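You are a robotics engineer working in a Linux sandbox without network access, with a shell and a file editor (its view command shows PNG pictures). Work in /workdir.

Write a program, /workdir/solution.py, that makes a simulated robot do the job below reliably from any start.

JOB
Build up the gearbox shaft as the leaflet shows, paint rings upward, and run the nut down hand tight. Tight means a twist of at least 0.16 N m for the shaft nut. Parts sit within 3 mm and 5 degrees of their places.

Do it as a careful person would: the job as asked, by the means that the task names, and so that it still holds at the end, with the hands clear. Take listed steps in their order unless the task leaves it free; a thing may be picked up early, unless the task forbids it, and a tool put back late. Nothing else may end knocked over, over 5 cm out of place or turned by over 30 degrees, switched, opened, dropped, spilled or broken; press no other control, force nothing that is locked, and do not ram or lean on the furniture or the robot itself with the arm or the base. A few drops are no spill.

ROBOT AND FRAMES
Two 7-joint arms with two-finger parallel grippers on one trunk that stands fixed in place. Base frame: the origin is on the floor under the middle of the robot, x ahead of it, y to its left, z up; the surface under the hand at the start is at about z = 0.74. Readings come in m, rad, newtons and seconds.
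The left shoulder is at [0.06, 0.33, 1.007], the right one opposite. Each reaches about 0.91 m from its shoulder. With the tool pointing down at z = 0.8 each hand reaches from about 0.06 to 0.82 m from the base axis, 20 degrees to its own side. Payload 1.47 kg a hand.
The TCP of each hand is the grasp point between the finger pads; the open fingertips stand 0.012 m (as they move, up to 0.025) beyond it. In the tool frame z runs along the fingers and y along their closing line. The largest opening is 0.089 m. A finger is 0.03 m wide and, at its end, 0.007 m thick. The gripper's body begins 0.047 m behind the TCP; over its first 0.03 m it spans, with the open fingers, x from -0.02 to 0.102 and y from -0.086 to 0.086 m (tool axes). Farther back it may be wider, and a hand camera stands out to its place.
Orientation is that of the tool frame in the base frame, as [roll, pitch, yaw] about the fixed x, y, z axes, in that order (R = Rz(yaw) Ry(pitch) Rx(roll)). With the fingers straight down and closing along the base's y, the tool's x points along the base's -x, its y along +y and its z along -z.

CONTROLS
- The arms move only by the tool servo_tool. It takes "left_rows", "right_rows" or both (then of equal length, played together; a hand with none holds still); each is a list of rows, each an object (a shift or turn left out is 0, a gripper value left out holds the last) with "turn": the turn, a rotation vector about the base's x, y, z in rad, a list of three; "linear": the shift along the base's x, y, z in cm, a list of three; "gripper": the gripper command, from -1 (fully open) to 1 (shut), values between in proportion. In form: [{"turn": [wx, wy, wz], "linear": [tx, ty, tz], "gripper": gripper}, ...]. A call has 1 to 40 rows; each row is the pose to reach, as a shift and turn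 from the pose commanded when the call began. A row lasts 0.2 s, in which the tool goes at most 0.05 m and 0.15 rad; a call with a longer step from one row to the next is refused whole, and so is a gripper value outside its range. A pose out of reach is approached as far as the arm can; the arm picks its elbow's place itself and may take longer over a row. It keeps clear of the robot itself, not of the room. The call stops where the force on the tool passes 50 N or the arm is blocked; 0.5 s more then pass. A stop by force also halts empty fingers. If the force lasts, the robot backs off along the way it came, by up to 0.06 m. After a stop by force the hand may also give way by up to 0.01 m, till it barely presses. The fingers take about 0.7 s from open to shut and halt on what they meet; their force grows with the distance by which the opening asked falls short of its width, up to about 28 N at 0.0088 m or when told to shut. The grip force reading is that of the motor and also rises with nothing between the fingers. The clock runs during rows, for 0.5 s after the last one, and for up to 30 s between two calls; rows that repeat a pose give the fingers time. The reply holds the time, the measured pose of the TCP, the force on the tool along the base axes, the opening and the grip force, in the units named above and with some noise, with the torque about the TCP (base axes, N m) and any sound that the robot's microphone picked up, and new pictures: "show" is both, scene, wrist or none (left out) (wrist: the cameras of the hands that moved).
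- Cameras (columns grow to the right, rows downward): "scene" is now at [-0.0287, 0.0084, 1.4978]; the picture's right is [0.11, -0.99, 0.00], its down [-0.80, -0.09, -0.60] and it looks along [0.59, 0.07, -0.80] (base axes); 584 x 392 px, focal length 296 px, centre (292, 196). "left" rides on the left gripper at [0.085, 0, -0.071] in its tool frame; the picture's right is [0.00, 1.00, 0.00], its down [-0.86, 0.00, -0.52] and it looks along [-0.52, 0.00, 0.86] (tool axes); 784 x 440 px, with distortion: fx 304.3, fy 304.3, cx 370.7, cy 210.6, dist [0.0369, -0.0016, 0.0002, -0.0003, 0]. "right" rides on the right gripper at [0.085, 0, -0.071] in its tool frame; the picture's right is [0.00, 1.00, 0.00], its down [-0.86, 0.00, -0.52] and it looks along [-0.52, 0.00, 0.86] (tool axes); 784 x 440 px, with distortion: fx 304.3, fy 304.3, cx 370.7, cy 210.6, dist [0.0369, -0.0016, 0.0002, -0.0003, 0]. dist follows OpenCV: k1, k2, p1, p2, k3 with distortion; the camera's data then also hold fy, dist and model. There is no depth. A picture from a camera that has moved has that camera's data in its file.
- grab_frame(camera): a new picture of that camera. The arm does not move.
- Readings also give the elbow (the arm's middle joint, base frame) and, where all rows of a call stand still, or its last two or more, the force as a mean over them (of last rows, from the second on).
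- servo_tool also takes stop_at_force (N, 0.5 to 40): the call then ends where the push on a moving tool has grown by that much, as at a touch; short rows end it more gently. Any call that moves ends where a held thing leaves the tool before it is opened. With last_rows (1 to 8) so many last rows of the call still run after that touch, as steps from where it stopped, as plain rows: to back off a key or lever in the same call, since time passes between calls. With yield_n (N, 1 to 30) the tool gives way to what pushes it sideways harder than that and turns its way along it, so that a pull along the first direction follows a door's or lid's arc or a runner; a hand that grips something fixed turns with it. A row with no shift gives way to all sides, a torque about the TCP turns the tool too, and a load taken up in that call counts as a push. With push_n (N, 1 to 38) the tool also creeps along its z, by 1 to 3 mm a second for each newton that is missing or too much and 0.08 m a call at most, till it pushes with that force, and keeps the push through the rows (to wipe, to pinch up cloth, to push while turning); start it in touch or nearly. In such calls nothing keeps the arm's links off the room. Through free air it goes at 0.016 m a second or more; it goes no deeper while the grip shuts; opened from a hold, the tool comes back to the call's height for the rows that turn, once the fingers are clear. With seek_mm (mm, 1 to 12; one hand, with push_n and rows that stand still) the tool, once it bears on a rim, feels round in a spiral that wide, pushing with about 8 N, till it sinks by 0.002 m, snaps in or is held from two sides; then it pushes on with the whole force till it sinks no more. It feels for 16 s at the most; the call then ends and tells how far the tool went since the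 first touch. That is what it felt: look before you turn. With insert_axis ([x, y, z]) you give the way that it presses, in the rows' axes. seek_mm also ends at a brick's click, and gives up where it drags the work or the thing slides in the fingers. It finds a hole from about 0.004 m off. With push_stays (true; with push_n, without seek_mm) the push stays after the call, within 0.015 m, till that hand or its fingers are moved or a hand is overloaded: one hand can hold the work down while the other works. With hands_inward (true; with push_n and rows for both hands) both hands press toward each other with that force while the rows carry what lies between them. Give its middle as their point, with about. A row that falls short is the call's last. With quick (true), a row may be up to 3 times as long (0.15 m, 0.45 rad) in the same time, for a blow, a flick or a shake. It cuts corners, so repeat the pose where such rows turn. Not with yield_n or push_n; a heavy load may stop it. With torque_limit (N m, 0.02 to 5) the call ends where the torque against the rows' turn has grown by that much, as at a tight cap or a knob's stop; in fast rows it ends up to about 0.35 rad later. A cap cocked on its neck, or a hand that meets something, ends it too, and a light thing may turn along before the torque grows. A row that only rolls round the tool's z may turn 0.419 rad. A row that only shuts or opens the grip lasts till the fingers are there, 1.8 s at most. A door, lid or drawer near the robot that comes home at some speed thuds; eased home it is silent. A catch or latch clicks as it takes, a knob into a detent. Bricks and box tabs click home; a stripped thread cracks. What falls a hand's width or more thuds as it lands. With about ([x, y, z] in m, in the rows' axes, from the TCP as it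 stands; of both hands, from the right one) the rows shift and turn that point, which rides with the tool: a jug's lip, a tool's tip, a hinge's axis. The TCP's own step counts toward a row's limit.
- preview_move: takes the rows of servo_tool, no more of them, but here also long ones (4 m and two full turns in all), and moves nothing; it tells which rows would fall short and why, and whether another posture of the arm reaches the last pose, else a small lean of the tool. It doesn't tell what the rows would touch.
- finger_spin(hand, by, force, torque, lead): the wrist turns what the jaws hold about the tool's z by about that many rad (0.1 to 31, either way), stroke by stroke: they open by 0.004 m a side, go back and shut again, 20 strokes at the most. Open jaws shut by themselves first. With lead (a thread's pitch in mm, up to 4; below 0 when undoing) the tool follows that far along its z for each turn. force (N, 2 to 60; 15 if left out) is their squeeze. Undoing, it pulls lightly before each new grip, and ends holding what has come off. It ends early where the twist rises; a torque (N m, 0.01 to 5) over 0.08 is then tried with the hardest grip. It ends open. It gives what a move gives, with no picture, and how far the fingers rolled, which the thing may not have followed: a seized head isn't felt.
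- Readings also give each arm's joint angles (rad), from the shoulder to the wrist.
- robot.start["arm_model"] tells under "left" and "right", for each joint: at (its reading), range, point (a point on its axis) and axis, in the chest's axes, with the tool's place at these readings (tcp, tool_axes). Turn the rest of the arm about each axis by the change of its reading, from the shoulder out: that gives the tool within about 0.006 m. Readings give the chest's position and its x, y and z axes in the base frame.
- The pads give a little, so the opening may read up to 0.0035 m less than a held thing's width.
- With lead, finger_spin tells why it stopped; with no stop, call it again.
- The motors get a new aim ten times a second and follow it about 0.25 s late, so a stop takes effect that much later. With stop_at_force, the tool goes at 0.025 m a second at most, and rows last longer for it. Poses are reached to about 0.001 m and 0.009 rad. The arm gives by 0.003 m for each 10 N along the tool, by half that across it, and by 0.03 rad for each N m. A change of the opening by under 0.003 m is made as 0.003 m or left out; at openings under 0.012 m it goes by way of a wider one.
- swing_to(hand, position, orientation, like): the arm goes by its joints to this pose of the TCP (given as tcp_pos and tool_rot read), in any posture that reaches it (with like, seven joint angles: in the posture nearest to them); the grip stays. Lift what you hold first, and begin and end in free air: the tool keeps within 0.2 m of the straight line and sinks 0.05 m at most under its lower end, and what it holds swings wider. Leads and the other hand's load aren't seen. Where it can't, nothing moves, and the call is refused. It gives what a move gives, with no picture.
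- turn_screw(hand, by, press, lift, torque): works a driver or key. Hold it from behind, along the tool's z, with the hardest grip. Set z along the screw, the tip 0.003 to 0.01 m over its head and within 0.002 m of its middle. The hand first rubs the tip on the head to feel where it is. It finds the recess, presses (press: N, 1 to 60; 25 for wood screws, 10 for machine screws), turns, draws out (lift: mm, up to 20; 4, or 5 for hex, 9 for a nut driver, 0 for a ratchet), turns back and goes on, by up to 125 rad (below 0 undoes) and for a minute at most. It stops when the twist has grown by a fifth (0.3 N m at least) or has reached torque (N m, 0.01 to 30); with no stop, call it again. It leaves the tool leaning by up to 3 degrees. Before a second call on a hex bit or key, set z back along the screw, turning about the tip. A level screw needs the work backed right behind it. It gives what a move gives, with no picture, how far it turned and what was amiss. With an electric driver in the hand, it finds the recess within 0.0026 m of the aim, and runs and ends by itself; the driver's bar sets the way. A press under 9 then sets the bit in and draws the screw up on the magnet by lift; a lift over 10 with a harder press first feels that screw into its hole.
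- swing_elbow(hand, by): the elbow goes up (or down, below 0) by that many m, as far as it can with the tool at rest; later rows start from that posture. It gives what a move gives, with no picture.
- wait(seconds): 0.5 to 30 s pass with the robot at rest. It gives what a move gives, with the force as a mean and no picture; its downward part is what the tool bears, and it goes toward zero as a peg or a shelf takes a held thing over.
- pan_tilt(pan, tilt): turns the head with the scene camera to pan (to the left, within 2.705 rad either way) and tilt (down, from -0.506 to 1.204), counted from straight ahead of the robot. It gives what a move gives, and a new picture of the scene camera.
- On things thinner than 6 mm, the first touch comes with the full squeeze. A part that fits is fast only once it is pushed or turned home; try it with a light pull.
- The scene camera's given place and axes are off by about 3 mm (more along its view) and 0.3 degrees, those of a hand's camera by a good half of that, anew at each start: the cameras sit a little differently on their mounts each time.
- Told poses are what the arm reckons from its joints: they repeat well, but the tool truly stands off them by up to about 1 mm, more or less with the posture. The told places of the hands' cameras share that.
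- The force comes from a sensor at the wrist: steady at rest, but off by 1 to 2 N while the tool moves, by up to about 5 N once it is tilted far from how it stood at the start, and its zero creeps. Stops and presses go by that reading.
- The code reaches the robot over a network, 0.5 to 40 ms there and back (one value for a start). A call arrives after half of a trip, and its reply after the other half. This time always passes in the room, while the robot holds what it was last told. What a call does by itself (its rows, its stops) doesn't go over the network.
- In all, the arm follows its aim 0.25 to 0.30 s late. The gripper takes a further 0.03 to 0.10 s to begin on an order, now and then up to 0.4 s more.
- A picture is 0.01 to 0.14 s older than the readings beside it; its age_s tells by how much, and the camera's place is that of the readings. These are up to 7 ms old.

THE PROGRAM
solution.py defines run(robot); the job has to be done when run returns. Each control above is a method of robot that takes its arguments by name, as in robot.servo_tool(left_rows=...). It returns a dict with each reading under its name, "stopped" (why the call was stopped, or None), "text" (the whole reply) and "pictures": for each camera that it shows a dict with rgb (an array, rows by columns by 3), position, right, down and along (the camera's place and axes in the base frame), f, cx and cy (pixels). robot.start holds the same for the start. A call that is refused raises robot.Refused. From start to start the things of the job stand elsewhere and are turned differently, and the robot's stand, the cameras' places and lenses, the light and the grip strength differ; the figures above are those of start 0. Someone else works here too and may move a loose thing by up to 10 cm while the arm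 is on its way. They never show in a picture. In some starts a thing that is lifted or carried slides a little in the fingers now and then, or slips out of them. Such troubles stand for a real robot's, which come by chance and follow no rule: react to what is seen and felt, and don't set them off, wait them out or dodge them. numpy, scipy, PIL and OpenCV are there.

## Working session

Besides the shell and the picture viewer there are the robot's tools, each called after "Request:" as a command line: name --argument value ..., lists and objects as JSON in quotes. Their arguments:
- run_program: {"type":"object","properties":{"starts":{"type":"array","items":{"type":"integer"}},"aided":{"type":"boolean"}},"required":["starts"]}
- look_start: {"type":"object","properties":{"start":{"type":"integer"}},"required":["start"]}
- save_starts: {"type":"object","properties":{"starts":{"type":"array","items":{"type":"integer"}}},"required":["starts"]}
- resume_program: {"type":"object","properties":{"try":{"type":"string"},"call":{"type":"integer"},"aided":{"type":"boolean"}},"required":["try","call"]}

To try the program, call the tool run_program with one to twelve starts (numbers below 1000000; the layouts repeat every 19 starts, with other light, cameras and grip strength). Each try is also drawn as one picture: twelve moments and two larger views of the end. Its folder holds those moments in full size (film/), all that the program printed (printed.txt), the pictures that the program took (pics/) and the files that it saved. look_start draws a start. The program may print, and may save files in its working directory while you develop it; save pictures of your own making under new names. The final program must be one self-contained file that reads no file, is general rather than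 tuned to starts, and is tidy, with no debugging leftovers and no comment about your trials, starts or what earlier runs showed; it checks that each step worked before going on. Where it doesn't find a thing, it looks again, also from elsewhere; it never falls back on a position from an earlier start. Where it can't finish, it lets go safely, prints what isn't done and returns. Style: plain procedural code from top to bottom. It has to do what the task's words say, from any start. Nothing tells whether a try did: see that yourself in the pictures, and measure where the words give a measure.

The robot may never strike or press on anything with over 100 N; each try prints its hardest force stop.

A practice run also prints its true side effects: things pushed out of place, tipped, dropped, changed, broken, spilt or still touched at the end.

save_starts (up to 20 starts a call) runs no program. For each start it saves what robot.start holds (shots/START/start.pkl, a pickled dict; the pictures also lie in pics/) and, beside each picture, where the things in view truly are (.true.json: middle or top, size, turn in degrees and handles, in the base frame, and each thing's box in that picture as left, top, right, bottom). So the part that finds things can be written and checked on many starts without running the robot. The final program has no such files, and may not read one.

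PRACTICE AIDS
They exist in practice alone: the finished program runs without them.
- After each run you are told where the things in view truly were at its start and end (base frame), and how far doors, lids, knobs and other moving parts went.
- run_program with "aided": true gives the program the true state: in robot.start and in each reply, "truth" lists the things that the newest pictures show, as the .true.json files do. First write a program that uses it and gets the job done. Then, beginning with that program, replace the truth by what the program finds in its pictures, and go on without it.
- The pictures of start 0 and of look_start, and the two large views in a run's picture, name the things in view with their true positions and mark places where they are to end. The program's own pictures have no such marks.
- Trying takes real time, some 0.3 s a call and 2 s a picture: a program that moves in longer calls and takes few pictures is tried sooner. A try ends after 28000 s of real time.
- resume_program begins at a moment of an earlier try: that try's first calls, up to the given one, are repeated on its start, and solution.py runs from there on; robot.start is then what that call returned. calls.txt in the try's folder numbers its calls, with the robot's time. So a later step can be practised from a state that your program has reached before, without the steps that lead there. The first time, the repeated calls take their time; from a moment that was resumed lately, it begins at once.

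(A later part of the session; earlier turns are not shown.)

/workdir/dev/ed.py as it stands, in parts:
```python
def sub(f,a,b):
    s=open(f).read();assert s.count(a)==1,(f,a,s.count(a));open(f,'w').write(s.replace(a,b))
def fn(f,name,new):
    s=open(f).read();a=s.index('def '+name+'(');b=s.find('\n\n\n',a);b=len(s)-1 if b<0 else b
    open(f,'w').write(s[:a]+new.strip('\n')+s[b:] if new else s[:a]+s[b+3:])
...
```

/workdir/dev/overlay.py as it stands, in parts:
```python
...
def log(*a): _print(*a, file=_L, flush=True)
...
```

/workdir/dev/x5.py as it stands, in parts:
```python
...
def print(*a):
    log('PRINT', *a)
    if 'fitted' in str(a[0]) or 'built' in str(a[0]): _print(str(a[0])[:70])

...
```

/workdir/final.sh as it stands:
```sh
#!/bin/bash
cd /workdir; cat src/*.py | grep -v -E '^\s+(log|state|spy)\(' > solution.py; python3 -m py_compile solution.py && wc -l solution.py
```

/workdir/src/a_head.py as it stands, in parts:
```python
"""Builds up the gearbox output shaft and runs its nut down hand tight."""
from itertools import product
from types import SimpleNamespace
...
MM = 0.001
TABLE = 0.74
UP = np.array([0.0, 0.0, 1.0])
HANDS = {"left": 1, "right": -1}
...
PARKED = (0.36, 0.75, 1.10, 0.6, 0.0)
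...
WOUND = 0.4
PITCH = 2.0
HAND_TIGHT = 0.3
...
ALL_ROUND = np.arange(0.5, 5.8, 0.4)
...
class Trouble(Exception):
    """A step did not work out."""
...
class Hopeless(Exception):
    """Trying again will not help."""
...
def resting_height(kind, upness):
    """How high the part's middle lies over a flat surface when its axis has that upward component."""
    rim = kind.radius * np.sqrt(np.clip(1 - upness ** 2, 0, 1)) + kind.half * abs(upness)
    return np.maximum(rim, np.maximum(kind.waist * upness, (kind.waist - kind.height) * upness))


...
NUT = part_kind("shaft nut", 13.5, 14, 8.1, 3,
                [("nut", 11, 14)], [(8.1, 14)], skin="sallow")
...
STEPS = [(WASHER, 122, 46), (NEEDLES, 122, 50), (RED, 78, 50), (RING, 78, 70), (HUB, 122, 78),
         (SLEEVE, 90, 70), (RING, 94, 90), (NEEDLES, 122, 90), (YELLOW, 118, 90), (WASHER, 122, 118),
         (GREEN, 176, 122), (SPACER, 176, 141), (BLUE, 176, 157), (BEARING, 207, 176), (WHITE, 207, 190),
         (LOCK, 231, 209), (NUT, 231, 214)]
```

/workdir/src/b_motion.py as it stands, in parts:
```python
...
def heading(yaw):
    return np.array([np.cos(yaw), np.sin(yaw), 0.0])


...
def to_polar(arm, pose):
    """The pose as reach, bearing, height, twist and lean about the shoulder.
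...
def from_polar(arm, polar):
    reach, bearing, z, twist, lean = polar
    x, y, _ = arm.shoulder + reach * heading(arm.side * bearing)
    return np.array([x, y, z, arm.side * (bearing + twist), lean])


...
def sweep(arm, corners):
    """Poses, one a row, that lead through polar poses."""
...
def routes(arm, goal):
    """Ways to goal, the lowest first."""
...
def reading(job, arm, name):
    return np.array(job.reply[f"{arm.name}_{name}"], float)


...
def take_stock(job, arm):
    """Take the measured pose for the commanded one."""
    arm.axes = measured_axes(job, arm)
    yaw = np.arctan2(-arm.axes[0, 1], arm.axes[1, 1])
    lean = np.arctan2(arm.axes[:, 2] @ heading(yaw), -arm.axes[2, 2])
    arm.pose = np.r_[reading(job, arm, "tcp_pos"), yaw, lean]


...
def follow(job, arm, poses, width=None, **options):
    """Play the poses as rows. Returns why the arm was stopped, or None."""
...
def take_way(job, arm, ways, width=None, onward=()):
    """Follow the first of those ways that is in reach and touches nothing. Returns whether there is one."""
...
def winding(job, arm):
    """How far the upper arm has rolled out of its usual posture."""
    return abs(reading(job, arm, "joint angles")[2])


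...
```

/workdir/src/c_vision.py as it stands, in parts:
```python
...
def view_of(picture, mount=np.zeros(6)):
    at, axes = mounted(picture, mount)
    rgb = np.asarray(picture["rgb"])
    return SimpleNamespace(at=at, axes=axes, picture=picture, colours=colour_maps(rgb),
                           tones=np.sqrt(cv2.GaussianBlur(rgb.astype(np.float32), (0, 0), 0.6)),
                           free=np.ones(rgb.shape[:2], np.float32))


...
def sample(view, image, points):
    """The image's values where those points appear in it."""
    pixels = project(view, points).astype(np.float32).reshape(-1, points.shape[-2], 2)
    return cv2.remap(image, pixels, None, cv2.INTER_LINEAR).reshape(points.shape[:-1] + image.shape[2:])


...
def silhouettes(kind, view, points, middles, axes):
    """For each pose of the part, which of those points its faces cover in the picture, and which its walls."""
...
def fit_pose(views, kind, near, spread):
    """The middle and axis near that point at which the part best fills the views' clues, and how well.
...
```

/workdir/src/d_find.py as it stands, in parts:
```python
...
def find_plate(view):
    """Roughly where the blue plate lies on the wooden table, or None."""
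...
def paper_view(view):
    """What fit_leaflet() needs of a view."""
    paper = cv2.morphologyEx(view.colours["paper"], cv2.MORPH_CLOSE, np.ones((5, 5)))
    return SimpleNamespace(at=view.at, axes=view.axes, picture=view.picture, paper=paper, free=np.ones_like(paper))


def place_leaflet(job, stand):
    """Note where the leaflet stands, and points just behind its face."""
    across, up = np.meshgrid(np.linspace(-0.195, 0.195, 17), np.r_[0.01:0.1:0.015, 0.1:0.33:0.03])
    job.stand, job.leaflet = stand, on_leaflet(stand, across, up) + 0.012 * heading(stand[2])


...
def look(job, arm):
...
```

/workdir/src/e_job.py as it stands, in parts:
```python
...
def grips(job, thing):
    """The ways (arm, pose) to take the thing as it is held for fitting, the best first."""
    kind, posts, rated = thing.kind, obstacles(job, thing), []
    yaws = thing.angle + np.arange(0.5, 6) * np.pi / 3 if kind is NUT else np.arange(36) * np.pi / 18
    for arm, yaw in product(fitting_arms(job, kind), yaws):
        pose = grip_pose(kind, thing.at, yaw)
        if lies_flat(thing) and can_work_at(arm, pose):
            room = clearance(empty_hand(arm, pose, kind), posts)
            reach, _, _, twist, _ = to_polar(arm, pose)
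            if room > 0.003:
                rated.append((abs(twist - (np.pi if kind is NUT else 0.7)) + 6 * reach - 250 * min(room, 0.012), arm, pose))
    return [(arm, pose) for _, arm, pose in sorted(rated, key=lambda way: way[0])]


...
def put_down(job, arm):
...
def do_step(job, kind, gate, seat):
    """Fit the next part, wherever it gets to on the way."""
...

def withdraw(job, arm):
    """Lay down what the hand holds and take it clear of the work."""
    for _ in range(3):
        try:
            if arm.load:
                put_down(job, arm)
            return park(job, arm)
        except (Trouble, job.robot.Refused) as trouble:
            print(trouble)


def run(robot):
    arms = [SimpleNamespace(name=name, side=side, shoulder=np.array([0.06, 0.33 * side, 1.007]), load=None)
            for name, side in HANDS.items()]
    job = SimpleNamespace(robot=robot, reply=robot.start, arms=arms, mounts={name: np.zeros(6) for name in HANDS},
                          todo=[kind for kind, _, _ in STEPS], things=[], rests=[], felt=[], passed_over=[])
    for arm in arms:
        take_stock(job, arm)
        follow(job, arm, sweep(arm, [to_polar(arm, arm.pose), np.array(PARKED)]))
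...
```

```bash
cd /workdir && cat src/c_vision.py
```

```text
# ---------------------------------------------------------------- seeing

def mounted(picture, mount):
    """The camera's place and axes, put right by a small shift and turn along its own axes."""
    axes = np.column_stack([picture["right"], picture["down"], picture["along"]])
    return picture["position"] + axes @ mount[:3], axes @ Rotation.from_rotvec(mount[3:]).as_matrix()


def colour_maps(rgb):
    """For each colour, how well each pixel has it, from 0 to 1."""
    red, green, blue = np.log(cv2.GaussianBlur(rgb.astype(np.float32), (0, 0), 0.6) + 8).transpose(2, 0, 1)
    measures = (red - green - 0.6 * (green - blue), green - blue, green)
    return {name: np.exp(-sum(((value - value.clip(*span)) / soft) ** 2
                              for value, span, soft in zip(measures, spans, (0.05, 0.06, 0.2))))
            for name, spans in COLOURS.items()}


def view_of(picture, mount=np.zeros(6)):
    at, axes = mounted(picture, mount)
    rgb = np.asarray(picture["rgb"])
    return SimpleNamespace(at=at, axes=axes, picture=picture, colours=colour_maps(rgb),
                           tones=np.sqrt(cv2.GaussianBlur(rgb.astype(np.float32), (0, 0), 0.6)),
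                           free=np.ones(rgb.shape[:2], np.float32))


def project(view, points):
    lens = view.picture
    local = (points - view.at) @ view.axes
    flat = (local[..., :2] / local[..., 2:].clip(1e-3)).clip(-2, 2)
    k1, k2 = lens.get("dist", (0, 0))[:2]
    spread = (flat ** 2).sum(-1, keepdims=True)
    return flat * (1 + k1 * spread + k2 * spread ** 2) * lens["f"] + [lens["cx"], lens["cy"]]


def sample(view, image, points):
    """The image's values where those points appear in it."""
    pixels = project(view, points).astype(np.float32).reshape(-1, points.shape[-2], 2)
    return cv2.remap(image, pixels, None, cv2.INTER_LINEAR).reshape(points.shape[:-1] + image.shape[2:])


def hide(view, balls):
    """Mark what these balls cover as out of sight."""
    for ball in balls:
        depth = (ball[:3] - view.at) @ view.axes[:, 2]
        if depth > 3 * ball[3]:
            middle = project(view, ball[:3]).round().astype(int).tolist()
            cv2.circle(view.free, middle, int(1.2 * view.picture["f"] * ball[3] / depth) + 2, 0.0, -1)


def share(view, colour, points):
    """How much of those points that are in sight has that colour."""
    free = sample(view, view.free, points)
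    return (sample(view, view.colours[colour], points) * free).sum(-1) / (free.sum(-1) + 0.1)


def in_sight(view, kind, at):
    return sample(view, view.free, at + kind.height * UP + (kind.radius + 0.006) * circle(24)).mean() > 0.9


def contrast(view, points, normals):
    """How sharply the picture changes across an outline at those points."""
    reach = max(0.0005, 0.8 * np.linalg.norm(points.reshape(-1, 3)[0] - view.at) / view.picture["f"])
    step = sample(view, view.tones, points + reach * normals) - sample(view, view.tones, points - reach * normals)
    return np.sqrt(np.linalg.norm(step, axis=-1))


def fit_rims(view, kind, at, steps=(0.0008, 0.00015)):
    """The place near at where the part's rims fit the picture best, and the contrast of their fainter half."""
    near = circle(48) @ (view.at - at) > 0
    normals, outline = [], []
    for radius, z in kind.rims:
        shown = circle(48)[(z > 0) | (near == (radius > kind.bore + MM))]
        normals += list(shown)
        outline += list(radius * shown + z * UP)
    normals, outline = np.array(normals), np.array(outline)
    grid = np.array([(x, y, 0) for x in range(-4, 5) for y in range(-4, 5)])
    for step in steps:
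        places = at + step * grid
        at = places[contrast(view, places[:, None] + outline, normals).mean(1).argmax()]
    arcs = contrast(view, at + outline, normals).reshape(-1, 6).mean(1)
    return at, np.sort(arcs)[:len(arcs) // 2].mean()


def surround(view, kind, at):
    """Points on the table just outside of the part's outline."""
    toward = view.at - at
    far = (circle(36) @ toward < 0)[:, None]
    return at + (kind.radius + 0.005) * circle(36) + far * kind.height * UP


def examine(view, kind, at):
    """The part of that kind near at, trusted as far as the picture bears it out."""
    at, sharp = fit_rims(view, kind, at)
    shares = [share(view, colour, at + z * UP + radius * circle(36)) for colour, radius, z in kind.bands]
    alone = share(view, "wood", surround(view, kind, at))
    return loose(kind, at, trust=(min(shares) * min(1.0, alone / 0.8)) ** 2 * sharp)


def ring_filter(image, radius):
    size = int(radius) + 2
    x, y = np.mgrid[-size:size + 1, -size:size + 1]
    kernel = (1 - abs(np.hypot(x, y) - radius)).clip(0).astype(np.float32)
    return cv2.filter2D(image, -1, kernel / kernel.sum(), borderType=cv2.BORDER_CONSTANT)


def detect(view, kinds):
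    """The parts of those kinds that lie flat in the picture."""
    rise = view.at[2] - TABLE
    cell = max(rise, 0.17) / 250
    x, y = np.mgrid[-320:321, -320:321] * cell
    rays = np.dstack([x, y, np.full_like(x, -rise)])
    pixels = project(view, view.at + rays).astype(np.float32)
    flat = {name: cv2.remap(image * view.free, pixels, None, cv2.INTER_LINEAR) for name, image in view.colours.items()}
    found = []
    for kind in kinds:
        colour, radius, z = kind.bands[0]
        for level in kind.levels if rise < 0.22 else kind.levels[:1]:
            scale = (rise - level - z) / rise
            likely = (ring_filter(flat[colour], radius / scale / cell)
                      * ring_filter(flat["wood"], (kind.radius + 0.008) / scale / cell))
            peaks = np.argwhere((likely > 0.2) & (likely == cv2.dilate(likely, np.ones((15, 15)))))
            for i, j in sorted(peaks, key=lambda peak: -likely[tuple(peak)])[:5]:
                at = view.at + scale * rays[i, j] - z * UP
                if np.hypot(*rays[i, j, :2]) < max(1.1 * rise, 0.17) and in_sight(view, kind, at):
                    found.append(examine(view, kind, at))
    kept = []
    for thing in sorted(found, key=lambda thing: -thing.trust):
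        if thing.trust > 0.5 and all(gap(thing, other) > -0.012 for other in kept):
            kept.append(thing)
    return kept


def gap(a, b):
    return np.linalg.norm(a.at[:2] - b.at[:2]) - a.kind.radius - b.kind.radius


def sighting(arm, view, thing):
    """The ray on which that camera saw the middle of the thing's rims."""
    point = thing.at + thing.kind.rims[:, 1].mean() * UP
    return SimpleNamespace(arm=arm, picture=view.picture, ray=(point - view.at) @ view.axes, z=point[2])


def sighted_places(sightings, mounts):
    """Where the rays meet the thing's level, their weights, and the place that they agree on."""
    places = []
    for seen in sightings:
        at, axes = mounted(seen.picture, mounts[seen.arm.name])
        ray = axes @ seen.ray
        places.append(at[:2] + ray[:2] * (seen.z - at[2]) / ray[2])
    weights = np.array([1 / (0.0003 + 0.004 * seen.ray @ seen.ray) for seen in sightings])
    return np.array(places), weights, np.average(places, 0, weights ** 2)


def calibrate(job):
    """Find how the hand cameras sit, so that all views of a thing agree."""
    spread = np.tile([0.002, 0.002, 0.003, 0.003, 0.003, 0.003], 2)

    def misfit(guess):
        mounts = dict(zip(HANDS, (guess * spread).reshape(2, 6)))
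        errors = [guess / 2]
        for thing in job.things:
            places, weights, agreed = sighted_places(thing.sightings, mounts)
            errors.append(((places - agreed) * weights[:, None]).ravel())
        return np.concatenate(errors)

    job.mounts = dict(zip(HANDS, (least_squares(misfit, np.zeros(12), loss="soft_l1").x * spread).reshape(2, 6)))
    for thing in job.things:
        thing.at[:2] = sighted_places(thing.sightings, job.mounts)[2]


def nut_angle(view, thing):
    """The way that one of the nut's flats faces."""
    angles = np.radians(np.arange(60))
    normals = np.array([[heading(angle + side * np.pi / 3) for side in np.arange(6).repeat(7)] for angle in angles])
    along = np.cross(UP, normals) * np.tile(np.linspace(-0.007, 0.007, 7), 6)[:, None]
    points = thing.at + NUT.height * UP + NUT.radius * normals + along
    return angles[ndimage.gaussian_filter1d(contrast(view, points, normals).mean(1), 2, mode="wrap").argmax()]


def tube_cover(eyes, rays, axes, radius, bore, half):
    """For each eye, taken from the middle of a tube with that axis, which rays meet the tube's face and which any of it."""
    height, slope, along = (eyes * axes).sum(1)[:, None], axes @ rays.T + 1e-7, eyes @ rays.T
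    enters, leaves = (-(height + side * np.sign(slope) * half) / slope for side in (1, -1))
    nearest = ((height * slope - along) / (1.00001 - slope ** 2)).clip(enters, leaves)
    first, least, last = ((eyes ** 2).sum(1)[:, None] + t * (2 * along + t) - (height + t * slope) ** 2
                          for t in (enters, nearest, leaves))
    return np.array([(first < radius ** 2) & (first > bore ** 2),
                     (least < radius ** 2) & (np.maximum(first, last) > bore ** 2)])


def silhouettes(kind, view, points, middles, axes):
    """For each pose of the part, which of those points its faces cover in the picture, and which its walls."""
    rays = np.float32((points - view.at) / np.linalg.norm(points - view.at, axis=1)[:, None])
    eyes, axes = np.float32(view.at - middles), np.float32(axes)
    cover = tube_cover(eyes, rays, axes, kind.radius + (-0.001 if kind.is_gear else 0.0002), kind.bore, kind.half)
    if kind.is_gear:
        eyes = eyes - (kind.height / 2 - kind.waist) * axes
        cover |= tube_cover(eyes, rays, axes, kind.bore + GEAR_HUB, kind.bore, kind.height / 2)
    return cover[0], cover[1] & ~cover[0]


def skin_map(view, kind):
    """How much each pixel looks like such a part rather than the table, from 0 to 1. Glare has no sharp edge near it."""
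    light, wood = np.log(view.tones[..., 1] ** 2 + 8), view.colours["wood"] + 0.001
    light = light - cv2.blur(light * wood, (121, 121)) / cv2.blur(wood, (121, 121))
    maps = [view.colours[kind.skin], view.colours[kind.bands[0][0]] * kind.is_gear, (light - 0.35) / 0.2,
            (-light - 0.8) / 0.3 * (kind.skin == "metal") - 3 * view.colours["plate"]]
    edges = cv2.morphologyEx(view.tones, cv2.MORPH_GRADIENT, np.ones((3, 3))).max(2)
    return np.max(maps, axis=0).clip(0, 1) * (cv2.dilate(edges, np.ones((41, 41))) > 1.5)


def fit_pose(views, kind, near, spread):
    """The middle and axis near that point at which the part best fills the views' clues, and how well.

    Steep surfaces of metal mirror the table, so they are excused for looking like it.
    """
    grid = np.mgrid[-1:1:44j, -1:1:44j].reshape(2, -1).T * (kind.radius + 0.012 + spread)
    windows = [near + grid @ across(view.at - near) for view in views]
    clues = np.concatenate([sample(view, view.clues, window) for view, window in zip(views, windows)])
    excused = (clues.clip(-0.2) - clues) * (kind.skin == "metal")
    chance = np.random.default_rng(0)
    middles, axes = np.tile(near, (50, 1)), np.tile([UP, -UP, *circle(8)], (5, 1))
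    for scale in 0.7 ** np.arange(11):
        noise = chance.normal(0, scale, (2, 700, 3)) * (np.arange(700) >= 50)[:, None]
        middles, axes = np.tile(middles, (14, 1)) + spread * noise[0] / 2, np.tile(axes, (14, 1)) + noise[1]
        axes /= np.linalg.norm(axes, axis=1)[:, None]
        middles[:, 2] = middles[:, 2].clip(TABLE - MM + np.minimum(*resting_height(kind, np.outer([1, -1], axes[:, 2]))))
        faces, walls = np.dstack([silhouettes(kind, view, window, middles, axes) for view, window in zip(views, windows)])
        level = axes[:, 2] ** 2
        gains = (faces | walls) @ clues + level * (walls @ excused) + (1 - level) * (faces @ excused)
        best = np.argsort(-gains)[:50]
        middles, axes = middles[best], axes[best]
    return middles[0], axes[0], gains[best[0]] / max((faces | walls)[best[0]].sum(), 1)


def paint_vote(view, kind, middle, axis):
    """Above 0 where the picture speaks for the gear's paint ring facing along axis, below 0 where against."""
    facing = axis @ unit(view.at - middle)
    colour, radius, _ = kind.bands[0]
    spokes = circle(36)[:, :2] @ across(axis)
    rings = middle + np.sign(facing) * kind.half * axis + np.linspace(kind.bore + 0.003, radius, 6)[:, None, None] * spokes
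    stands_out = np.median(np.ptp(sample(view, view.tones, rings), axis=0).max(1)) > 1.5
    return facing * (stands_out * share(view, colour, rings[-1]) - 0.25)


def unexplained(view, kind, plate):
    """Points on the bench round the plate where the view's clues fit a lone part of that kind, and how well."""
    cell = 0.002
    x, y = np.mgrid[BENCH_FRONT + 0.015:0.42:cell, -0.57:0.57:cell]
    points = plate + np.dstack([x, y, np.full_like(x, 0.012)])
    clues, size = sample(view, view.clues, points).clip(0), int(2 * kind.radius / cell)
    likely = cv2.blur(clues, (size, size)) - 1.5 * ring_filter(clues, (kind.radius + 0.012) / cell)
    likely = cv2.GaussianBlur(likely, (0, 0), 2)
    peaks = (likely > 0.12) & (likely == cv2.dilate(likely, np.ones((size, size))))
    peaks &= np.linalg.norm(points - view.at, axis=2) < 0.45
    return sorted(((point, fit_pose([view], kind, point, 0.015)[2]) for point in points[peaks]), key=lambda hit: -hit[1])
```

```bash
cd /workdir && cat src/d_find.py; cat dev/ed.py; cat dev/x5.py dev/x6.py; cat dev/overlay.py
```

```text
# ---------------------------------------------------------------- finding things

def find_plate(view):
    """Roughly where the blue plate lies on the wooden table, or None."""
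    x, y = np.mgrid[0.25:1.0:0.005, -0.6:0.6:0.005]
    points = np.dstack([x, y, np.full_like(x, TABLE + 0.008)])
    red, _, blue = sample(view, view.tones ** 2 + 8, points).transpose(2, 0, 1)
    likely = (cv2.blur(np.float32(blue > 1.25 * red), (25, 25), borderType=cv2.BORDER_CONSTANT)
              * cv2.blur(np.float32(red > 1.15 * blue), (61, 61), borderType=cv2.BORDER_CONSTANT)
              * (abs(x - 0.605) < 0.245))
    if likely.max() < 0.15:
        return None
    return np.r_[points.reshape(-1, 3)[likely.argmax(), :2], TABLE]


def on_leaflet(stand, across, up):
    """Points on the leaflet, which leans back from the middle of its foot at stand (x, y, yaw)."""
    back, aside = heading(stand[2]), heading(stand[2] + np.pi / 2)
    return np.r_[stand[:2], TABLE + 0.005] + np.outer(across, aside) + np.outer(up, 0.5 * back + 0.866 * UP)


def fit_leaflet(views, stand, step, count):
    """The stand near that one at which the leaflet's edges fit best, and how well, from 0 to 1."""
    along, inset = (grid.ravel() for grid in np.meshgrid(np.linspace(-1, 1, 15), step * np.array([0.7, 1.5, 3])))

    def border(stand, inset):
        return on_leaflet(stand, np.r_[0.19 * along, 0.21 - inset, inset - 0.21], np.r_[inset, np.tile(0.08 + 0.06 * along, 2)])

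    def fit(stand):
        return np.mean([sample(view, view.paper, border(stand, inset)) * (1 - sample(view, view.paper, border(stand, -inset)))
                        * sample(view, view.free, border(stand, -inset)) for view in views])

    stands = [stand + step * np.array([x, y, 5 * turn]) for x in range(-count, count + 1)
              for y in range(-count, count + 1) for turn in range(-4, 5)]
    best = max(stands, key=fit)
    return best, fit(best)


def paper_view(view):
    """What fit_leaflet() needs of a view."""
    paper = cv2.morphologyEx(view.colours["paper"], cv2.MORPH_CLOSE, np.ones((5, 5)))
    return SimpleNamespace(at=view.at, axes=view.axes, picture=view.picture, paper=paper, free=np.ones_like(paper))


def place_leaflet(job, stand):
    """Note where the leaflet stands, and points just behind its face."""
    across, up = np.meshgrid(np.linspace(-0.195, 0.195, 17), np.r_[0.01:0.1:0.015, 0.1:0.33:0.03])
    job.stand, job.leaflet = stand, on_leaflet(stand, across, up) + 0.012 * heading(stand[2])


def find_fixtures(job):
    """Find shaft and leaflet with the head camera."""
    for pan, tilt in ((0.0, 0.93), (0.25, 0.8), (-0.25, 0.8)):
        view = view_of(job.robot.pan_tilt(pan=pan, tilt=tilt)["pictures"]["scene"])
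        job.shaft = find_plate(view)
        if job.shaft is not None:
            stand, match = fit_leaflet([paper_view(view)], np.r_[job.shaft[:2] + [0.25, 0], 0], 0.012, 16)
            if match > 0.3:
                return place_leaflet(job, stand)
    raise Trouble("the shaft and its leaflet are not in sight")


def look(job, arm):
    view = view_of(job.robot.grab_frame(camera=arm.name)["pictures"][arm.name], job.mounts[arm.name])
    hide(view, arm_balls(arm, arm.pose, opening(job, arm)))
    hide(view, [np.r_[point, 0.014] for point in job.leaflet if point[2] > TABLE + 0.04])
    hide(view, [np.array([x, y, z, np.clip(radius, 0.016, 0.035)]) for x, y, radius, top in shaft_posts(job)
                for z in np.arange(TABLE + 0.02, top, 0.01)])
    return view


def take_note(job, arm, view):
    """Bring the list of loose things up to date with a picture. Returns those seen in it.

    Of each kind, only as many stay listed as are left to fit.
    """
    things, seen = [thing for thing in job.things if not is_gone(view, thing)], []
    for thing in detect(view, [kind for kind in KINDS if kind in job.todo]):
        distance = np.linalg.norm(thing.at - view.at)
        thing.trust, thing.sightings = thing.trust / distance, [sighting(arm, view, thing)]
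        rivals = [other for other in things if gap(thing, other) < -0.012]
        same = [other for other in rivals if other.kind is thing.kind and np.linalg.norm(other.at - thing.at) < 0.011]
        if same:
            same[0].sightings += thing.sightings
            if thing.trust > same[0].trust or distance < 0.22:
                same[0].at, same[0].trust = thing.at, thing.trust
            seen.append(same[0])
        elif all(other.kind is thing.kind or other.trust < thing.trust for other in rivals):
            things = [other for other in things if gap(thing, other) >= -0.012] + [thing]
    things.sort(key=lambda thing: (thing.doubted, -thing.trust))
    kinds = [thing.kind for thing in things]
    job.things = [thing for k, thing in enumerate(things) if kinds[:k].count(thing.kind) < job.todo.count(thing.kind)]
    return seen


def forget(job, thing):
    job.things = [other for other in job.things if other is not thing]


def is_gone(view, thing):
    _, radius, z = thing.kind.bands[0]
    return (lies_flat(thing) and in_sight(view, thing.kind, thing.at) and np.linalg.norm(thing.at - view.at) < 0.35
            and share(view, "wood", thing.at + z * UP + radius * circle(36)) > 0.7
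            and examine(view, thing.kind, thing.at).trust < 0.1)


def line_of_sight(arm, point, twist, lean):
    """The way that the hand's camera looks at a point which it sees well clear of the fingers."""
    return np.sin(lean + 0.33) * heading(yaw_at(arm, point, twist)) - np.cos(lean + 0.33) * UP


def go_and_look(job, arm, point, distance, twists=(0.5, 0.9, 1.4, 2.0), leans=(0.0, 0.25, 0.5)):
    """A view of that point, past the shaft, from the first of those stances that the arm can take, or None."""
    for lean, twist in product(leans, twists):
        sight = line_of_sight(arm, point, twist, lean)
        pose = np.r_[point, yaw_at(arm, point, twist), lean]
        pose = shifted(pose, -distance * sight - tool_axes(pose) @ CAMERA)
        beam = np.array([(*(point - back * sight), 0.015) for back in np.arange(0.05, distance, 0.02)])
        if (is_easy(arm, pose) and clearance(beam, shaft_posts(job)) > 0
                and clearance(arm_balls(arm, pose, FULL_OPEN), obstacles(job)) > 0.012
                and travel(job, arm, pose, FULL_OPEN)):
            return look(job, arm)
    return None


def views_around(job, point):
    """Up to three views of that point from different sides."""
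    views = []
    for distance, lean, arm, twist in product((0.19, 0.26), (0.2, 0.0, 0.5), nearest_first(job, point), ALL_ROUND):
        sight = line_of_sight(arm, point, twist, lean)
        if len(views) < 3 and all(sight @ unit(point - view.at) < 0.8 for view in views):
            view = go_and_look(job, arm, point, distance, (twist,), (lean,))
            if view:
                views.append(view)
    return views


def nearest_first(job, point):
    return sorted(job.arms, key=lambda arm: np.linalg.norm(point - arm.shoulder))


def find_foot(view, near):
    """Where the shaft's dark foot stands on the plate."""
    places = near + 0.002 * np.array([(x, y, 0) for x in range(-12, 13) for y in range(-12, 13)])
    shares = [sample(view, view.colours[colour], places[:, None] + z * UP + radius * circle(36)).mean(1)
              for colour, radius, z in SHAFT_FOOT.bands]
    at, _ = fit_rims(view, SHAFT_FOOT, places[np.prod(shares, 0).argmax()], (0.0015, 0.0005, 0.00015))
    return SimpleNamespace(kind=SHAFT_FOOT, at=at)


def survey(job):
    """Look the table over with both hands, then settle the cameras' mounts and the shaft's place."""
    feet, papers = [], []
    for arm in job.arms:
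        spots = [job.shaft + [x, arm.side * y, 0] for x, y in SURVEY]
        for spot in spots:
            view = go_and_look(job, arm, spot, 0.38)
            if view:
                take_note(job, arm, view)
                papers.append(paper_view(view))
                if sample(view, view.tones, job.shaft + 0.05 * circle(12)).any(-1).all():
                    feet.append(sighting(arm, view, find_foot(view, job.shaft)))
        marks = [thing for thing in job.things if len(thing.sightings) > 1 and len(thing.kind.levels) == 1]
        if marks:
            mark = min(marks, key=lambda thing: np.linalg.norm(thing.at[:2] - [0.42, 0.3 * arm.side]))
            for twist, lean in ((0.5, LEAN), (0.5, 0.0), (2.0, 0.0), (3.6, 0.0), (2.0, 0.5)):
                view = go_and_look(job, arm, mark.at + 0.01 * UP, 0.17, (twist,), (lean,))
                if view:
                    take_note(job, arm, view)
    if len(feet) < 2:
        raise Trouble("the shaft's foot is not in sight")
    calibrate(job)
    place_leaflet(job, fit_leaflet(papers, job.stand, 0.003, 7)[0])
    job.shaft[:2] = np.median(sighted_places(feet, job.mounts)[0], axis=0)
    for thing in job.things:
        thing.doubted = False


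def close_look(job, thing):
    """Measure from as close as the hands can get where the thing lies. Returns whether it is there."""
    misses = 0
    for distance in (0.15, 0.2, 0.26, 0.33):
        for twists in ((0.5, 0.9, 1.4, 2.0), (1.7, 1.2, 2.3, 0.7)):
            for arm in nearest_first(job, thing.at):
                view = go_and_look(job, arm, thing.at + thing.kind.height * UP, distance, twists)
                if view:
                    if any(thing is other for other in take_note(job, arm, view)):
                        thing.angle = nut_angle(view, thing)
                        return True
                    misses += 1
                    if misses > 1 or is_gone(view, thing):
                        return False
                    break
    return False


def mark_clues(job, view, kind):
    """Rate each pixel from -1 to 1 for showing the sought part; what other things explain counts for little."""
    unclaimed = SimpleNamespace(at=view.at, axes=view.axes, picture=view.picture, free=np.ones_like(view.free))
    hide(unclaimed, [np.r_[thing.at + z * thing.axis, 0.9 * thing.kind.radius] for thing in job.things
                     if thing.kind is not kind or not thing.doubted for z in (0, thing.kind.height)])
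    hide(unclaimed, [np.r_[point, 0.019] for point in job.leaflet] + [np.r_[rest, 0.027] for rest in job.rests])
    view.clues = (skin_map(view, kind) * (1.2 + 0.8 * unclaimed.free) - 1) * view.free


def settled(views, kind, middle, axis):
    """That pose of a part, made exact where the part's rims in those views, or the pose itself, say that it lies flat."""
    side = np.sign(axis[2])
    for level in kind.levels:
        seen = [examine(view, kind, np.r_[middle[:2], TABLE + level]) for view in views]
        middles = np.array([middle_of(thing) for thing in seen])
        scatter = np.linalg.norm(middles - middles.mean(0), axis=1).mean()
        if side > 0 and np.median([thing.trust for thing in seen]) > 0.3 + 0.7 * scatter / MM:
            return middles.mean(0), UP
        flat = TABLE + level + resting_height(kind, side)
        if np.hypot(*axis[:2]) < 0.15 and abs(middle[2] - flat) < 0.0028:
            return np.r_[middle[:2], flat], side * UP
    return middle, axis


def inspect(job, thing, least_match=0.2):
    """Measure from several sides where and how the thing lies. Returns whether it is there."""
    kind, views = thing.kind, views_around(job, middle_of(thing))
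    thing.doubted = True
    if len(views) < 2:
        return False
    for view in views:
        mark_clues(job, view, kind)
    middle, axis, match = fit_pose(views, kind, middle_of(thing), 0.02)
    log("inspect", kind.name, len(views), (middle - job.shaft) / MM, axis, round(float(match), 2), [round(float(paint_vote(view, kind, middle, axis)), 2) for view in views if kind.is_gear])
    if match < (0.2 if lies_flat(thing) else least_match) or middle[0] < job.shaft[0] + BENCH_FRONT:
        return False
    if (sum(paint_vote(view, kind, middle, axis) for view in views) if kind.is_gear else axis[2]) < 0:
        axis = -axis
    middle, thing.axis = settled(views, kind, middle, axis)
    thing.at = middle - kind.waist * thing.axis
    thing.angle = nut_angle(views[0], thing)
    return True


def locate(job, kind):
    """A part of that kind, freshly measured, or None if one of that kind is missing."""
    listed = [thing for thing in job.things if thing.kind is kind]
    if len(listed) < job.todo.count(kind):
        return None
    thing = max(listed, key=lambda thing: thing.doubted)
    if not thing.doubted and close_look(job, thing):
        return thing
    if any(other is thing for other in job.things) and inspect(job, thing):
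        return thing
    forget(job, thing)
    job.last_seen = thing.at
    return None


def search(job, kind, distance, twist, least_match):
    """Look all over the bench for a missing part, from where it was last seen on. Returns it, or None."""
    spots = [job.shaft + [x, side * y, 0] for x, y in SURVEY + FARTHER for side in HANDS.values()]
    twists, tried = sorted(ALL_ROUND, key=lambda other: abs(other - twist)), list(job.passed_over)
    for spot in [job.last_seen] + sorted(spots, key=lambda spot: np.linalg.norm(spot - job.last_seen)):
        for arm in nearest_first(job, spot):
            view = go_and_look(job, arm, spot, distance, twists)
            if view:
                break
        else:
            continue
        take_note(job, arm, view)
        mark_clues(job, view, kind)
        suspects = [thing for thing in job.things if thing.kind is kind and thing.doubted]
        suspects += [loose(kind, point - kind.waist * heading(0), heading(0))
                     for point, match in unexplained(view, kind, job.shaft) if match > least_match]
        for thing in suspects:
            forget(job, thing)
            if all(np.linalg.norm(middle_of(thing) - point) > 0.02 for point in tried):
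                tried.append(middle_of(thing))
                job.things.append(thing)
                if inspect(job, thing, least_match):
                    return thing
                forget(job, thing)
    job.passed_over = []
    return None
def sub(f,a,b):
    s=open(f).read();assert s.count(a)==1,(f,a,s.count(a));open(f,'w').write(s.replace(a,b))
def fn(f,name,new):
    s=open(f).read();a=s.index('def '+name+'(');b=s.find('\n\n\n',a);b=len(s)-1 if b<0 else b
    open(f,'w').write(s[:a]+new.strip('\n')+s[b:] if new else s[:a]+s[b+3:])
A,B,C,D,E=['src/'+n+'.py' for n in ('a_head','b_motion','c_vision','d_find','e_job')]
# practice: lets parts fall from the high part of the carry
_RNG = np.random.default_rng(int(time.time()))
_DROPPED = set(); SHARE = 0.6
_go = go_to_shaft
def spy(job, arm, tag):
    if tag != 'over' or not arm.load: return
    r = job.robot.grab_frame(camera='scene'); at = held_at(job, arm)
    for t in r.get('truth') or []:
        if _NAME.get(t['name']) is arm.load and np.linalg.norm(t['centre'] - at) < .05: log('   spy over off', (np.array(t['centre']) - at - arm.load.height / 2 * UP) / MM, 'tilt', t['tilt'])
def go_to_shaft(job, arm, kind):
    first = len(job.todo) not in _DROPPED; _DROPPED.add(len(job.todo))
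    if not (first and arm.load and _RNG.random() < (0.9 if kind.is_gear else SHARE * (kind is not SPACER))): return _go(job, arm, kind)
    goal = over_shaft(job, arm, arm.load)[0]
    posts = obstacles(job); W = opening(job, arm)
    for poses in low_routes(job, arm, goal):
        if all(in_reach(arm, p) and clearance(arm_balls(arm, p, W), posts) > .007 for p in poses) and can_follow(job, arm, poses): break
    else: return _go(job, arm, kind)
    d = np.array([np.linalg.norm(p[:3] - goal[:3]) for p in poses])
    k = max(0, int(np.argmax(d < _RNG.uniform(0.05, 0.16))) - 1); k0 = max(0, k - 6)
    if k0 and follow(job, arm, poses[:k0]): check_hold(job, arm); raise Trouble('drop failed')
    rows = rows_for(arm, poses[k0:k + 4]); rows[k - k0]['gripper'] = -1.0
    job.reply = job.robot.servo_tool(**{arm.name + '_rows': rows + rows[-1:] * 3}); take_stock(job, arm)
    log('DROP', kind.name, (held_at(job, arm) - job.shaft) / MM, 'call', job.robot.n)
    job.last_seen = np.r_[arm.pose[:2], TABLE]; arm.load = None; _save(job)
    raise Slipped('dropped')
_inspect = inspect
def inspect(job, thing, *a):
    ok = _inspect(job, thing, *a)
    T = [t for t in job.robot.truth or [] if _NAME.get(t['name']) is thing.kind and np.linalg.norm(t['centre'] - thing.at) < .06]
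    log('   ->', ok, 'tilt', round(np.degrees(np.arccos(thing.axis[2]))), *(['true', T[0]['tilt'], 'err', (thing.at + thing.kind.height / 2 * thing.axis - T[0]['centre']) / MM] if T else ['none' if job.robot.truth else '?']), 'call', job.robot.n)
    return ok
def print(*a):
    log('PRINT', *a)
    if 'fitted' in str(a[0]) or 'built' in str(a[0]): _print(str(a[0])[:70])

_do1 = do_step
def do_step(job, *a):
    job.n0 = job.robot.n; _do1(job, *a)
_locate = locate
def locate(job, kind):
    if job.robot.n - getattr(job, 'n0', job.robot.n) > 300: raise Hopeless('practice cut')
    return _locate(job, kind)
# practice: carefully turns parts over, then lets the recovery right them
_aih = axis_in_hand
go_to_shaft = _go
def upset(job, kind):
    global axis_in_hand
    thing = locate(job, kind)
    if not thing: return
    axis_in_hand = lambda t, axes: -t.axis @ axes
    try:
        arm = pick(job, thing, turning_grips(job, thing))
    finally:
        axis_in_hand = _aih
    if arm: put_down(job, arm)
_do2 = do_step
def do_step(job, kind, gate, seat):
    log('STEP', 'upset', kind.name, 't')
    try:
        for _ in range(2 if kind.is_gear else kind in (SPACER, SLEEVE, BEARING, NUT, HUB)): upset(job, kind)
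    except Trouble as t: print(t)
    _do2(job, kind, gate, seat)


# ---- development overlay
import pickle, time
np.set_printoptions(precision=2, suppress=True, linewidth=200)
_L = open('log.txt', 'w')
_NAME = {'thrust washer':WASHER,'needle bearing':NEEDLES,'red-ringed gear':RED,'synchro hub':HUB,'brass synchro ring':RING,'green-ringed gear':GREEN,'ball bearing':BEARING,'white-ringed gear':WHITE,'shaft nut':NUT,'shift sleeve':SLEEVE,'yellow-ringed gear':YELLOW,'spacer tube':SPACER,'blue-ringed gear':BLUE,'dark lock washer':LOCK}
def log(*a): _print(*a, file=_L, flush=True)
def _notes(r):
    keys=('clock','left_','right_','chest','head pan','left joints allow','right joints allow','pictures')
    return [l[:400] for l in r['text'].split('\n') if l and not l.startswith(keys) and "row's line" not in l]
def state(job, arm, tag):
    r = job.reply; h = arm.name
    log('  ', tag, 't', r['clock'], 'e', (reading(job, arm, 'tcp_pos') - arm.pose[:3]) / MM, 'F', r[h+'_wrist_force'], 'w', r[h+'_grip_width'], 'j3', r[h+'_joint angles'][2], 'STOP' if r['stopped'] else '', _notes(r) or '')
def spy(job, arm, tag):
    if 'truth' not in job.robot.start or not arm.load: return
    at = held_at(job, arm)
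    for cam in (arm.name, 'scene'):
        r = job.robot.servo_tool(**{arm.name + '_rows': [{}]}, show='wrist' if cam != 'scene' else cam)
        T = [t for t in r.get('truth') or [] if _NAME.get(t['name']) is arm.load and np.linalg.norm(t['centre'] - at) < .05]
        if T: return log('   spy', tag, 'off', (np.array(T[0]['centre']) - at - arm.load.height / 2 * UP) / MM, 'tilt', T[0]['tilt'], (np.array(T[0]['foot_top_z']) - TABLE) / MM)
_survey = survey
def survey(job):
    _survey(job)
    log('shaft', job.shaft / MM, 'mounts', job.mounts['left'] / MM, job.mounts['right'] / MM, 'things', len(job.things), 't', job.reply['clock'])
    T = job.robot.start.get('truth')
    if T:
        E = np.array([min((t.at[:2] - x['centre'][:2] for x in T), key=np.linalg.norm) / MM for t in job.things if t.kind is not NUT])
        ok = np.linalg.norm(E, axis=1) < 8
        log('survey err', E[ok].mean(0), E[ok].std(0), ok.sum(), len(ok))
_do_step = do_step
def do_step(job, kind, gate, seat):
    log('STEP', kind.name, seat / MM, 't', job.reply['clock'], 'real', round(time.time() - _T0), 'call', job.robot.n)
    _save(job)
    _do_step(job, kind, gate, seat)
_print = print
def print(*a, **k):
    _print(*a, **k)
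    if 'file' not in k: log('PRINT', *a)
_T0 = time.time()
class _Count:
    def __init__(self, robot): self.r, self.n, self.start, self.Refused = robot, 0, robot.start, robot.Refused
    def __getattr__(self, name):
        def call(**k):
            self.n += 1
            r = getattr(self.r, name)(**k)
            if name == 'grab_frame': self.truth = r.get('truth')
            return r
        return call
def _save(job):
    d = {k: v for k, v in vars(job).items() if k not in ('robot', 'reply', 'things')}
    d['todo'] = len(job.todo)
    d['things'] = [dict(vars(t), kind=t.kind.name, sightings=[]) for t in job.things]
    pickle.dump(d, open(f'job{job.robot.n}.pkl', 'wb'))
def _load(robot, f):
    job = SimpleNamespace(**pickle.load(open(f, 'rb')), robot=_Count(robot), reply=robot.start)
    job.things = [SimpleNamespace(**dict(t, kind=[k for k in KINDS if k.name == t['kind']][0])) for t in job.things]
    job.todo = [k for k, _, _ in STEPS[-job.todo:]]
    return job
_run = run
def run(robot): _run(_Count(robot))
```

```bash
cd /workdir && cat > /tmp/e1.py <<'EOF'
exec(open('dev/ed.py').read())
fn(B,'park','''
def unwind(job, arm):
    """Bring an empty arm that stands in free air back to its usual posture, within which its readings agree best."""
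    if winding(job, arm) > WOUND and not arm.load:
        log("  unwind", arm.name, reading(job, arm, "joint angles"))
        like = [-PARKED[1], -0.2, 0.0, 2.0, 0.0, 1.4, float(reading(job, arm, "joint angles")[6])]
        with suppress(job.robot.Refused):
            job.reply = job.robot.swing_to(hand=arm.name, position=reading(job, arm, "tcp_pos").tolist(),
                                           orientation=reading(job, arm, "tool_rot").tolist(), like=like)
        take_stock(job, arm)
        log("  unwound", reading(job, arm, "joint angles"))


def park(job, arm):
    """Take the arm to its side."""
    goal = from_polar(arm, np.r_[PARKED[:3], to_polar(arm, arm.pose)[3], 0])
    if np.linalg.norm(goal[:3] - arm.pose[:3]) > 0.01 and not take_way(job, arm, routes(arm, goal)):
        raise Trouble(f"the {arm.name} arm finds no way back to its side")
    unwind(job, arm)
''')
sub(A,'from itertools import product','from contextlib import suppress\nfrom itertools import product')
fn(E,'withdraw','''
def withdraw(job, arm):
    """Lay down what the hand holds and take it clear of the work."""
    if arm.load:
        put_down(job, arm)
    park(job, arm)


def succeeds(job, action, *details):
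    """Whether the action works out in three attempts."""
    for _ in range(3):
        try:
            action(job, *details)
            return True
        except (Trouble, job.robot.Refused) as trouble:
            print(trouble)
    return False
''')
fn(E,'run','''
def run(robot):
    arms = [SimpleNamespace(name=name, side=side, shoulder=np.array([0.06, 0.33 * side, 1.007]), load=None)
            for name, side in HANDS.items()]
    job = SimpleNamespace(robot=robot, reply=robot.start, arms=arms, mounts={name: np.zeros(6) for name in HANDS},
                          todo=[kind for kind, _, _ in STEPS], things=[], rests=[], felt=[], passed_over=[])
    if not succeeds(job, find_fixtures):
        print("nothing is fitted")
        return
    try:
        if not succeeds(job, survey):
            raise Hopeless("the bench could not be looked over")
        for kind, gate, seat in STEPS:
            do_step(job, kind, gate * MM, seat * MM)
            job.todo.pop(0)
        print("the shaft is built up and its nut is tight")
    except Hopeless as trouble:
        print(f"{trouble}; not fitted: " + ", ".join(kind.name for kind in job.todo))
    for arm in arms:
        succeeds(job, withdraw, arm)
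''')
fn(D,'find_fixtures','''
def find_fixtures(job):
    """Take the arms out of the head camera's view, and find shaft and leaflet with it."""
    for arm in job.arms:
        take_stock(job, arm)
        follow(job, arm, sweep(arm, [to_polar(arm, arm.pose), np.array(PARKED)]))
        unwind(job, arm)
    for pan, tilt in ((0.0, 0.93), (0.25, 0.8), (-0.25, 0.8)):
        view = view_of(job.robot.pan_tilt(pan=pan, tilt=tilt)["pictures"]["scene"])
        job.shaft = job.last_seen = find_plate(view)
        if job.shaft is not None:
            stand, match = fit_leaflet([paper_view(view)], np.r_[job.shaft[:2] + [0.25, 0], 0], 0.012, 16)
            if match > 0.3:
                return place_leaflet(job, stand)
    raise Trouble("the shaft and its leaflet are not in sight")
''')
fn(D,'on_leaflet','''
def on_leaflet(stand, sideways, up):
    """Points on the leaflet, which leans back from the middle of its foot at stand (x, y, yaw)."""
    back, aside = heading(stand[2]), heading(stand[2] + np.pi / 2)
    return np.r_[stand[:2], TABLE + 0.005] + np.outer(sideways, aside) + np.outer(up, 0.5 * back + 0.866 * UP)
''')
fn(D,'fit_leaflet','''
def leaflet_match(views, stand, step):
    """How well, from 0 to 1, the leaflet's foot and sides at that stand have paper within them and none without."""
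    along, inset = (grid.ravel() for grid in np.meshgrid(np.linspace(-1, 1, 15), step * np.array([0.7, 1.5, 3])))
    sides = np.tile(0.08 + 0.06 * along, 2)
    within, without = (on_leaflet(stand, np.r_[0.19 * along, 0.21 - by, by - 0.21], np.r_[by, sides])
                       for by in (inset, -inset))
    return np.mean([sample(view, view.paper, within) * sample(view, view.other, without) for view in views])


def fit_leaflet(views, stand, step, count):
    """The stand near that one at which the leaflet's edges fit best, and how well."""
    stands = [stand + step * np.array([x, y, 5 * turn]) for x in range(-count, count + 1)
              for y in range(-count, count + 1) for turn in range(-4, 5)]
    matches = [leaflet_match(views, stand, step) for stand in stands]
    return stands[np.argmax(matches)], max(matches)
''')
sub(D,'paper=paper, free=np.ones_like(paper))','paper=paper, other=1 - paper)')
sub(D,'"""What fit_leaflet() needs of a view."""','"""What leaflet_match() needs of a view."""')
EOF
python3 /tmp/e1.py && ./final.sh && python3 dev/lint.py; awk 'length>120 {print FILENAME": "FNR": "$0}' src/*.py | grep -v -E '^\S+ \S+\s+(log|state|spy)\('
```

```text
1522 solution.py
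shadows place_leaflet {'across'}
unused globals set() long [40, 397, 631, 653, 677, 678, 691, 706, 919, 1075, 1188, 1399, 1423]
src/a_head.py: 40: # Each search for a missing part: the camera's distance, the hand's first twist, and the least match worth a closer look.
src/b_motion.py: 251:         stopped = follow(job, arm, [arm.pose + change * min(k + 1, count) / count for k in range(count + rest)], **options)
src/c_vision.py: 183:     """For each eye, taken from the middle of a tube with that axis, which rays meet the tube's face and which any of it."""
src/c_vision.py: 205:     """How much each pixel looks like such a part rather than the table, from 0 to 1. Glare has no sharp edge near it."""
src/c_vision.py: 229:         middles[:, 2] = middles[:, 2].clip(TABLE - MM + np.minimum(*resting_height(kind, np.outer([1, -1], axes[:, 2]))))
src/c_vision.py: 230:         faces, walls = np.dstack([silhouettes(kind, view, window, middles, axes) for view, window in zip(views, windows)])
src/c_vision.py: 243:     rings = middle + np.sign(facing) * kind.half * axis + np.linspace(kind.bore + 0.003, radius, 6)[:, None, None] * spokes
src/c_vision.py: 258:     return sorted(((point, fit_pose([view], kind, point, 0.015)[2]) for point in points[peaks]), key=lambda hit: -hit[1])
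src/d_find.py: 213:     """That pose of a part, made exact where the part's rims in those views, or the pose itself, say that it lies flat."""
src/e_job.py: 85:                 rated.append((abs(twist - (np.pi if kind is NUT else 0.7)) + 6 * reach - 250 * min(room, 0.012), arm, pose))
src/e_job.py: 202:     twists = sorted(ALL_ROUND[:-1], key=lambda twist: 0.2 * abs(twist - to_polar(arm, arm.pose)[3]) - lean * np.cos(twist))
src/e_job.py: 419:     """Bring a part that is held over the shaft, or hangs on it, toward its seat. Returns the height at which it lies."""
src/e_job.py: 443:     job.reply = job.robot.finger_spin(hand=arm.name, by=by, force=15, torque=HAND_TIGHT, lead=float(np.sign(by)) * PITCH)
```

```bash
cd /workdir && cat > /tmp/e2.py <<'EOF'
exec(open('dev/ed.py').read())
sub(A,"# Each search for a missing part: the camera's distance, the hand's first twist, and the least match worth a closer look.","# Each search for a missing part: the camera's distance, the hand's first twist, and the least match worth a look.")
sub(B,'''        stopped = follow(job, arm, [arm.pose + change * min(k + 1, count) / count for k in range(count + rest)], **options)
''','''        poses = [arm.pose + change * min(k + 1, count) / count for k in range(count + rest)]
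        stopped = follow(job, arm, poses, **options)
''')
sub(C,'"""For each eye, taken from the middle of a tube with that axis, which rays meet the tube\'s face and which any of it."""','"""For each eye, counted from the middle of a tube with that axis, which rays meet its face and which any of it."""')
sub(C,'"""How much each pixel looks like such a part rather than the table, from 0 to 1. Glare has no sharp edge near it."""','"""How much each pixel looks like such a part rather than the table. Glare has no sharp edge near it."""')
sub(C,'''        middles[:, 2] = middles[:, 2].clip(TABLE - MM + np.minimum(*resting_height(kind, np.outer([1, -1], axes[:, 2]))))
        faces, walls = np.dstack([silhouettes(kind, view, window, middles, axes) for view, window in zip(views, windows)])
''','''        lowest = np.minimum(resting_height(kind, axes[:, 2]), resting_height(kind, -axes[:, 2]))
        middles[:, 2] = middles[:, 2].clip(TABLE - MM + lowest)
        faces, walls = np.dstack([silhouettes(kind, view, window, middles, axes)
                                  for view, window in zip(views, windows)])
''')
sub(C,'''    rings = middle + np.sign(facing) * kind.half * axis + np.linspace(kind.bore + 0.003, radius, 6)[:, None, None] * spokes
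''','''    face = middle + np.sign(facing) * kind.half * axis
    rings = face + np.linspace(kind.bore + 0.003, radius, 6)[:, None, None] * spokes
''')
sub(C,'''    return sorted(((point, fit_pose([view], kind, point, 0.015)[2]) for point in points[peaks]), key=lambda hit: -hit[1])
''','''    hits = [(point, fit_pose([view], kind, point, 0.015)[2]) for point in points[peaks]]
    return sorted(hits, key=lambda hit: -hit[1])
''')
sub(D,'"""That pose of a part, made exact where the part\'s rims in those views, or the pose itself, say that it lies flat."""','"""That pose of a part, made exact where its rims in those views, or the pose itself, say that it lies flat."""')
sub(D,'''    across, up = np.meshgrid(np.linspace(-0.195, 0.195, 17), np.r_[0.01:0.1:0.015, 0.1:0.33:0.03])
    job.stand, job.leaflet = stand, on_leaflet(stand, across, up) + 0.012 * heading(stand[2])''','''    sideways, up = np.meshgrid(np.linspace(-0.195, 0.195, 17), np.r_[0.01:0.1:0.015, 0.1:0.33:0.03])
    job.stand, job.leaflet = stand, on_leaflet(stand, sideways, up) + 0.012 * heading(stand[2])''')
sub(E,'''            if room > 0.003:
                rated.append((abs(twist - (np.pi if kind is NUT else 0.7)) + 6 * reach - 250 * min(room, 0.012), arm, pose))
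''','''            if room > 0.003:
                turn = abs(twist - (np.pi if kind is NUT else 0.7))
                rated.append((turn + 6 * reach - 250 * min(room, 0.012), arm, pose))
''')
sub(E,'''    twists = sorted(ALL_ROUND[:-1], key=lambda twist: 0.2 * abs(twist - to_polar(arm, arm.pose)[3]) - lean * np.cos(twist))
''','''    present = to_polar(arm, arm.pose)[3]
    twists = sorted(ALL_ROUND[:-1], key=lambda twist: 0.2 * abs(twist - present) - lean * np.cos(twist))
''')
sub(E,'"""Bring a part that is held over the shaft, or hangs on it, toward its seat. Returns the height at which it lies."""','"""Bring a part that is held over the shaft, or hangs on it, toward its seat. Returns its underside\'s height."""')
sub(E,'''    job.reply = job.robot.finger_spin(hand=arm.name, by=by, force=15, torque=HAND_TIGHT, lead=float(np.sign(by)) * PITCH)
''','''    job.reply = job.robot.finger_spin(hand=arm.name, by=by, force=15, torque=HAND_TIGHT, lead=PITCH)
''')
EOF
python3 /tmp/e2.py && ./final.sh && python3 dev/lint.py; cp -r src dev/src_bak2
```

```text
1529 solution.py
unused globals set() long []
```

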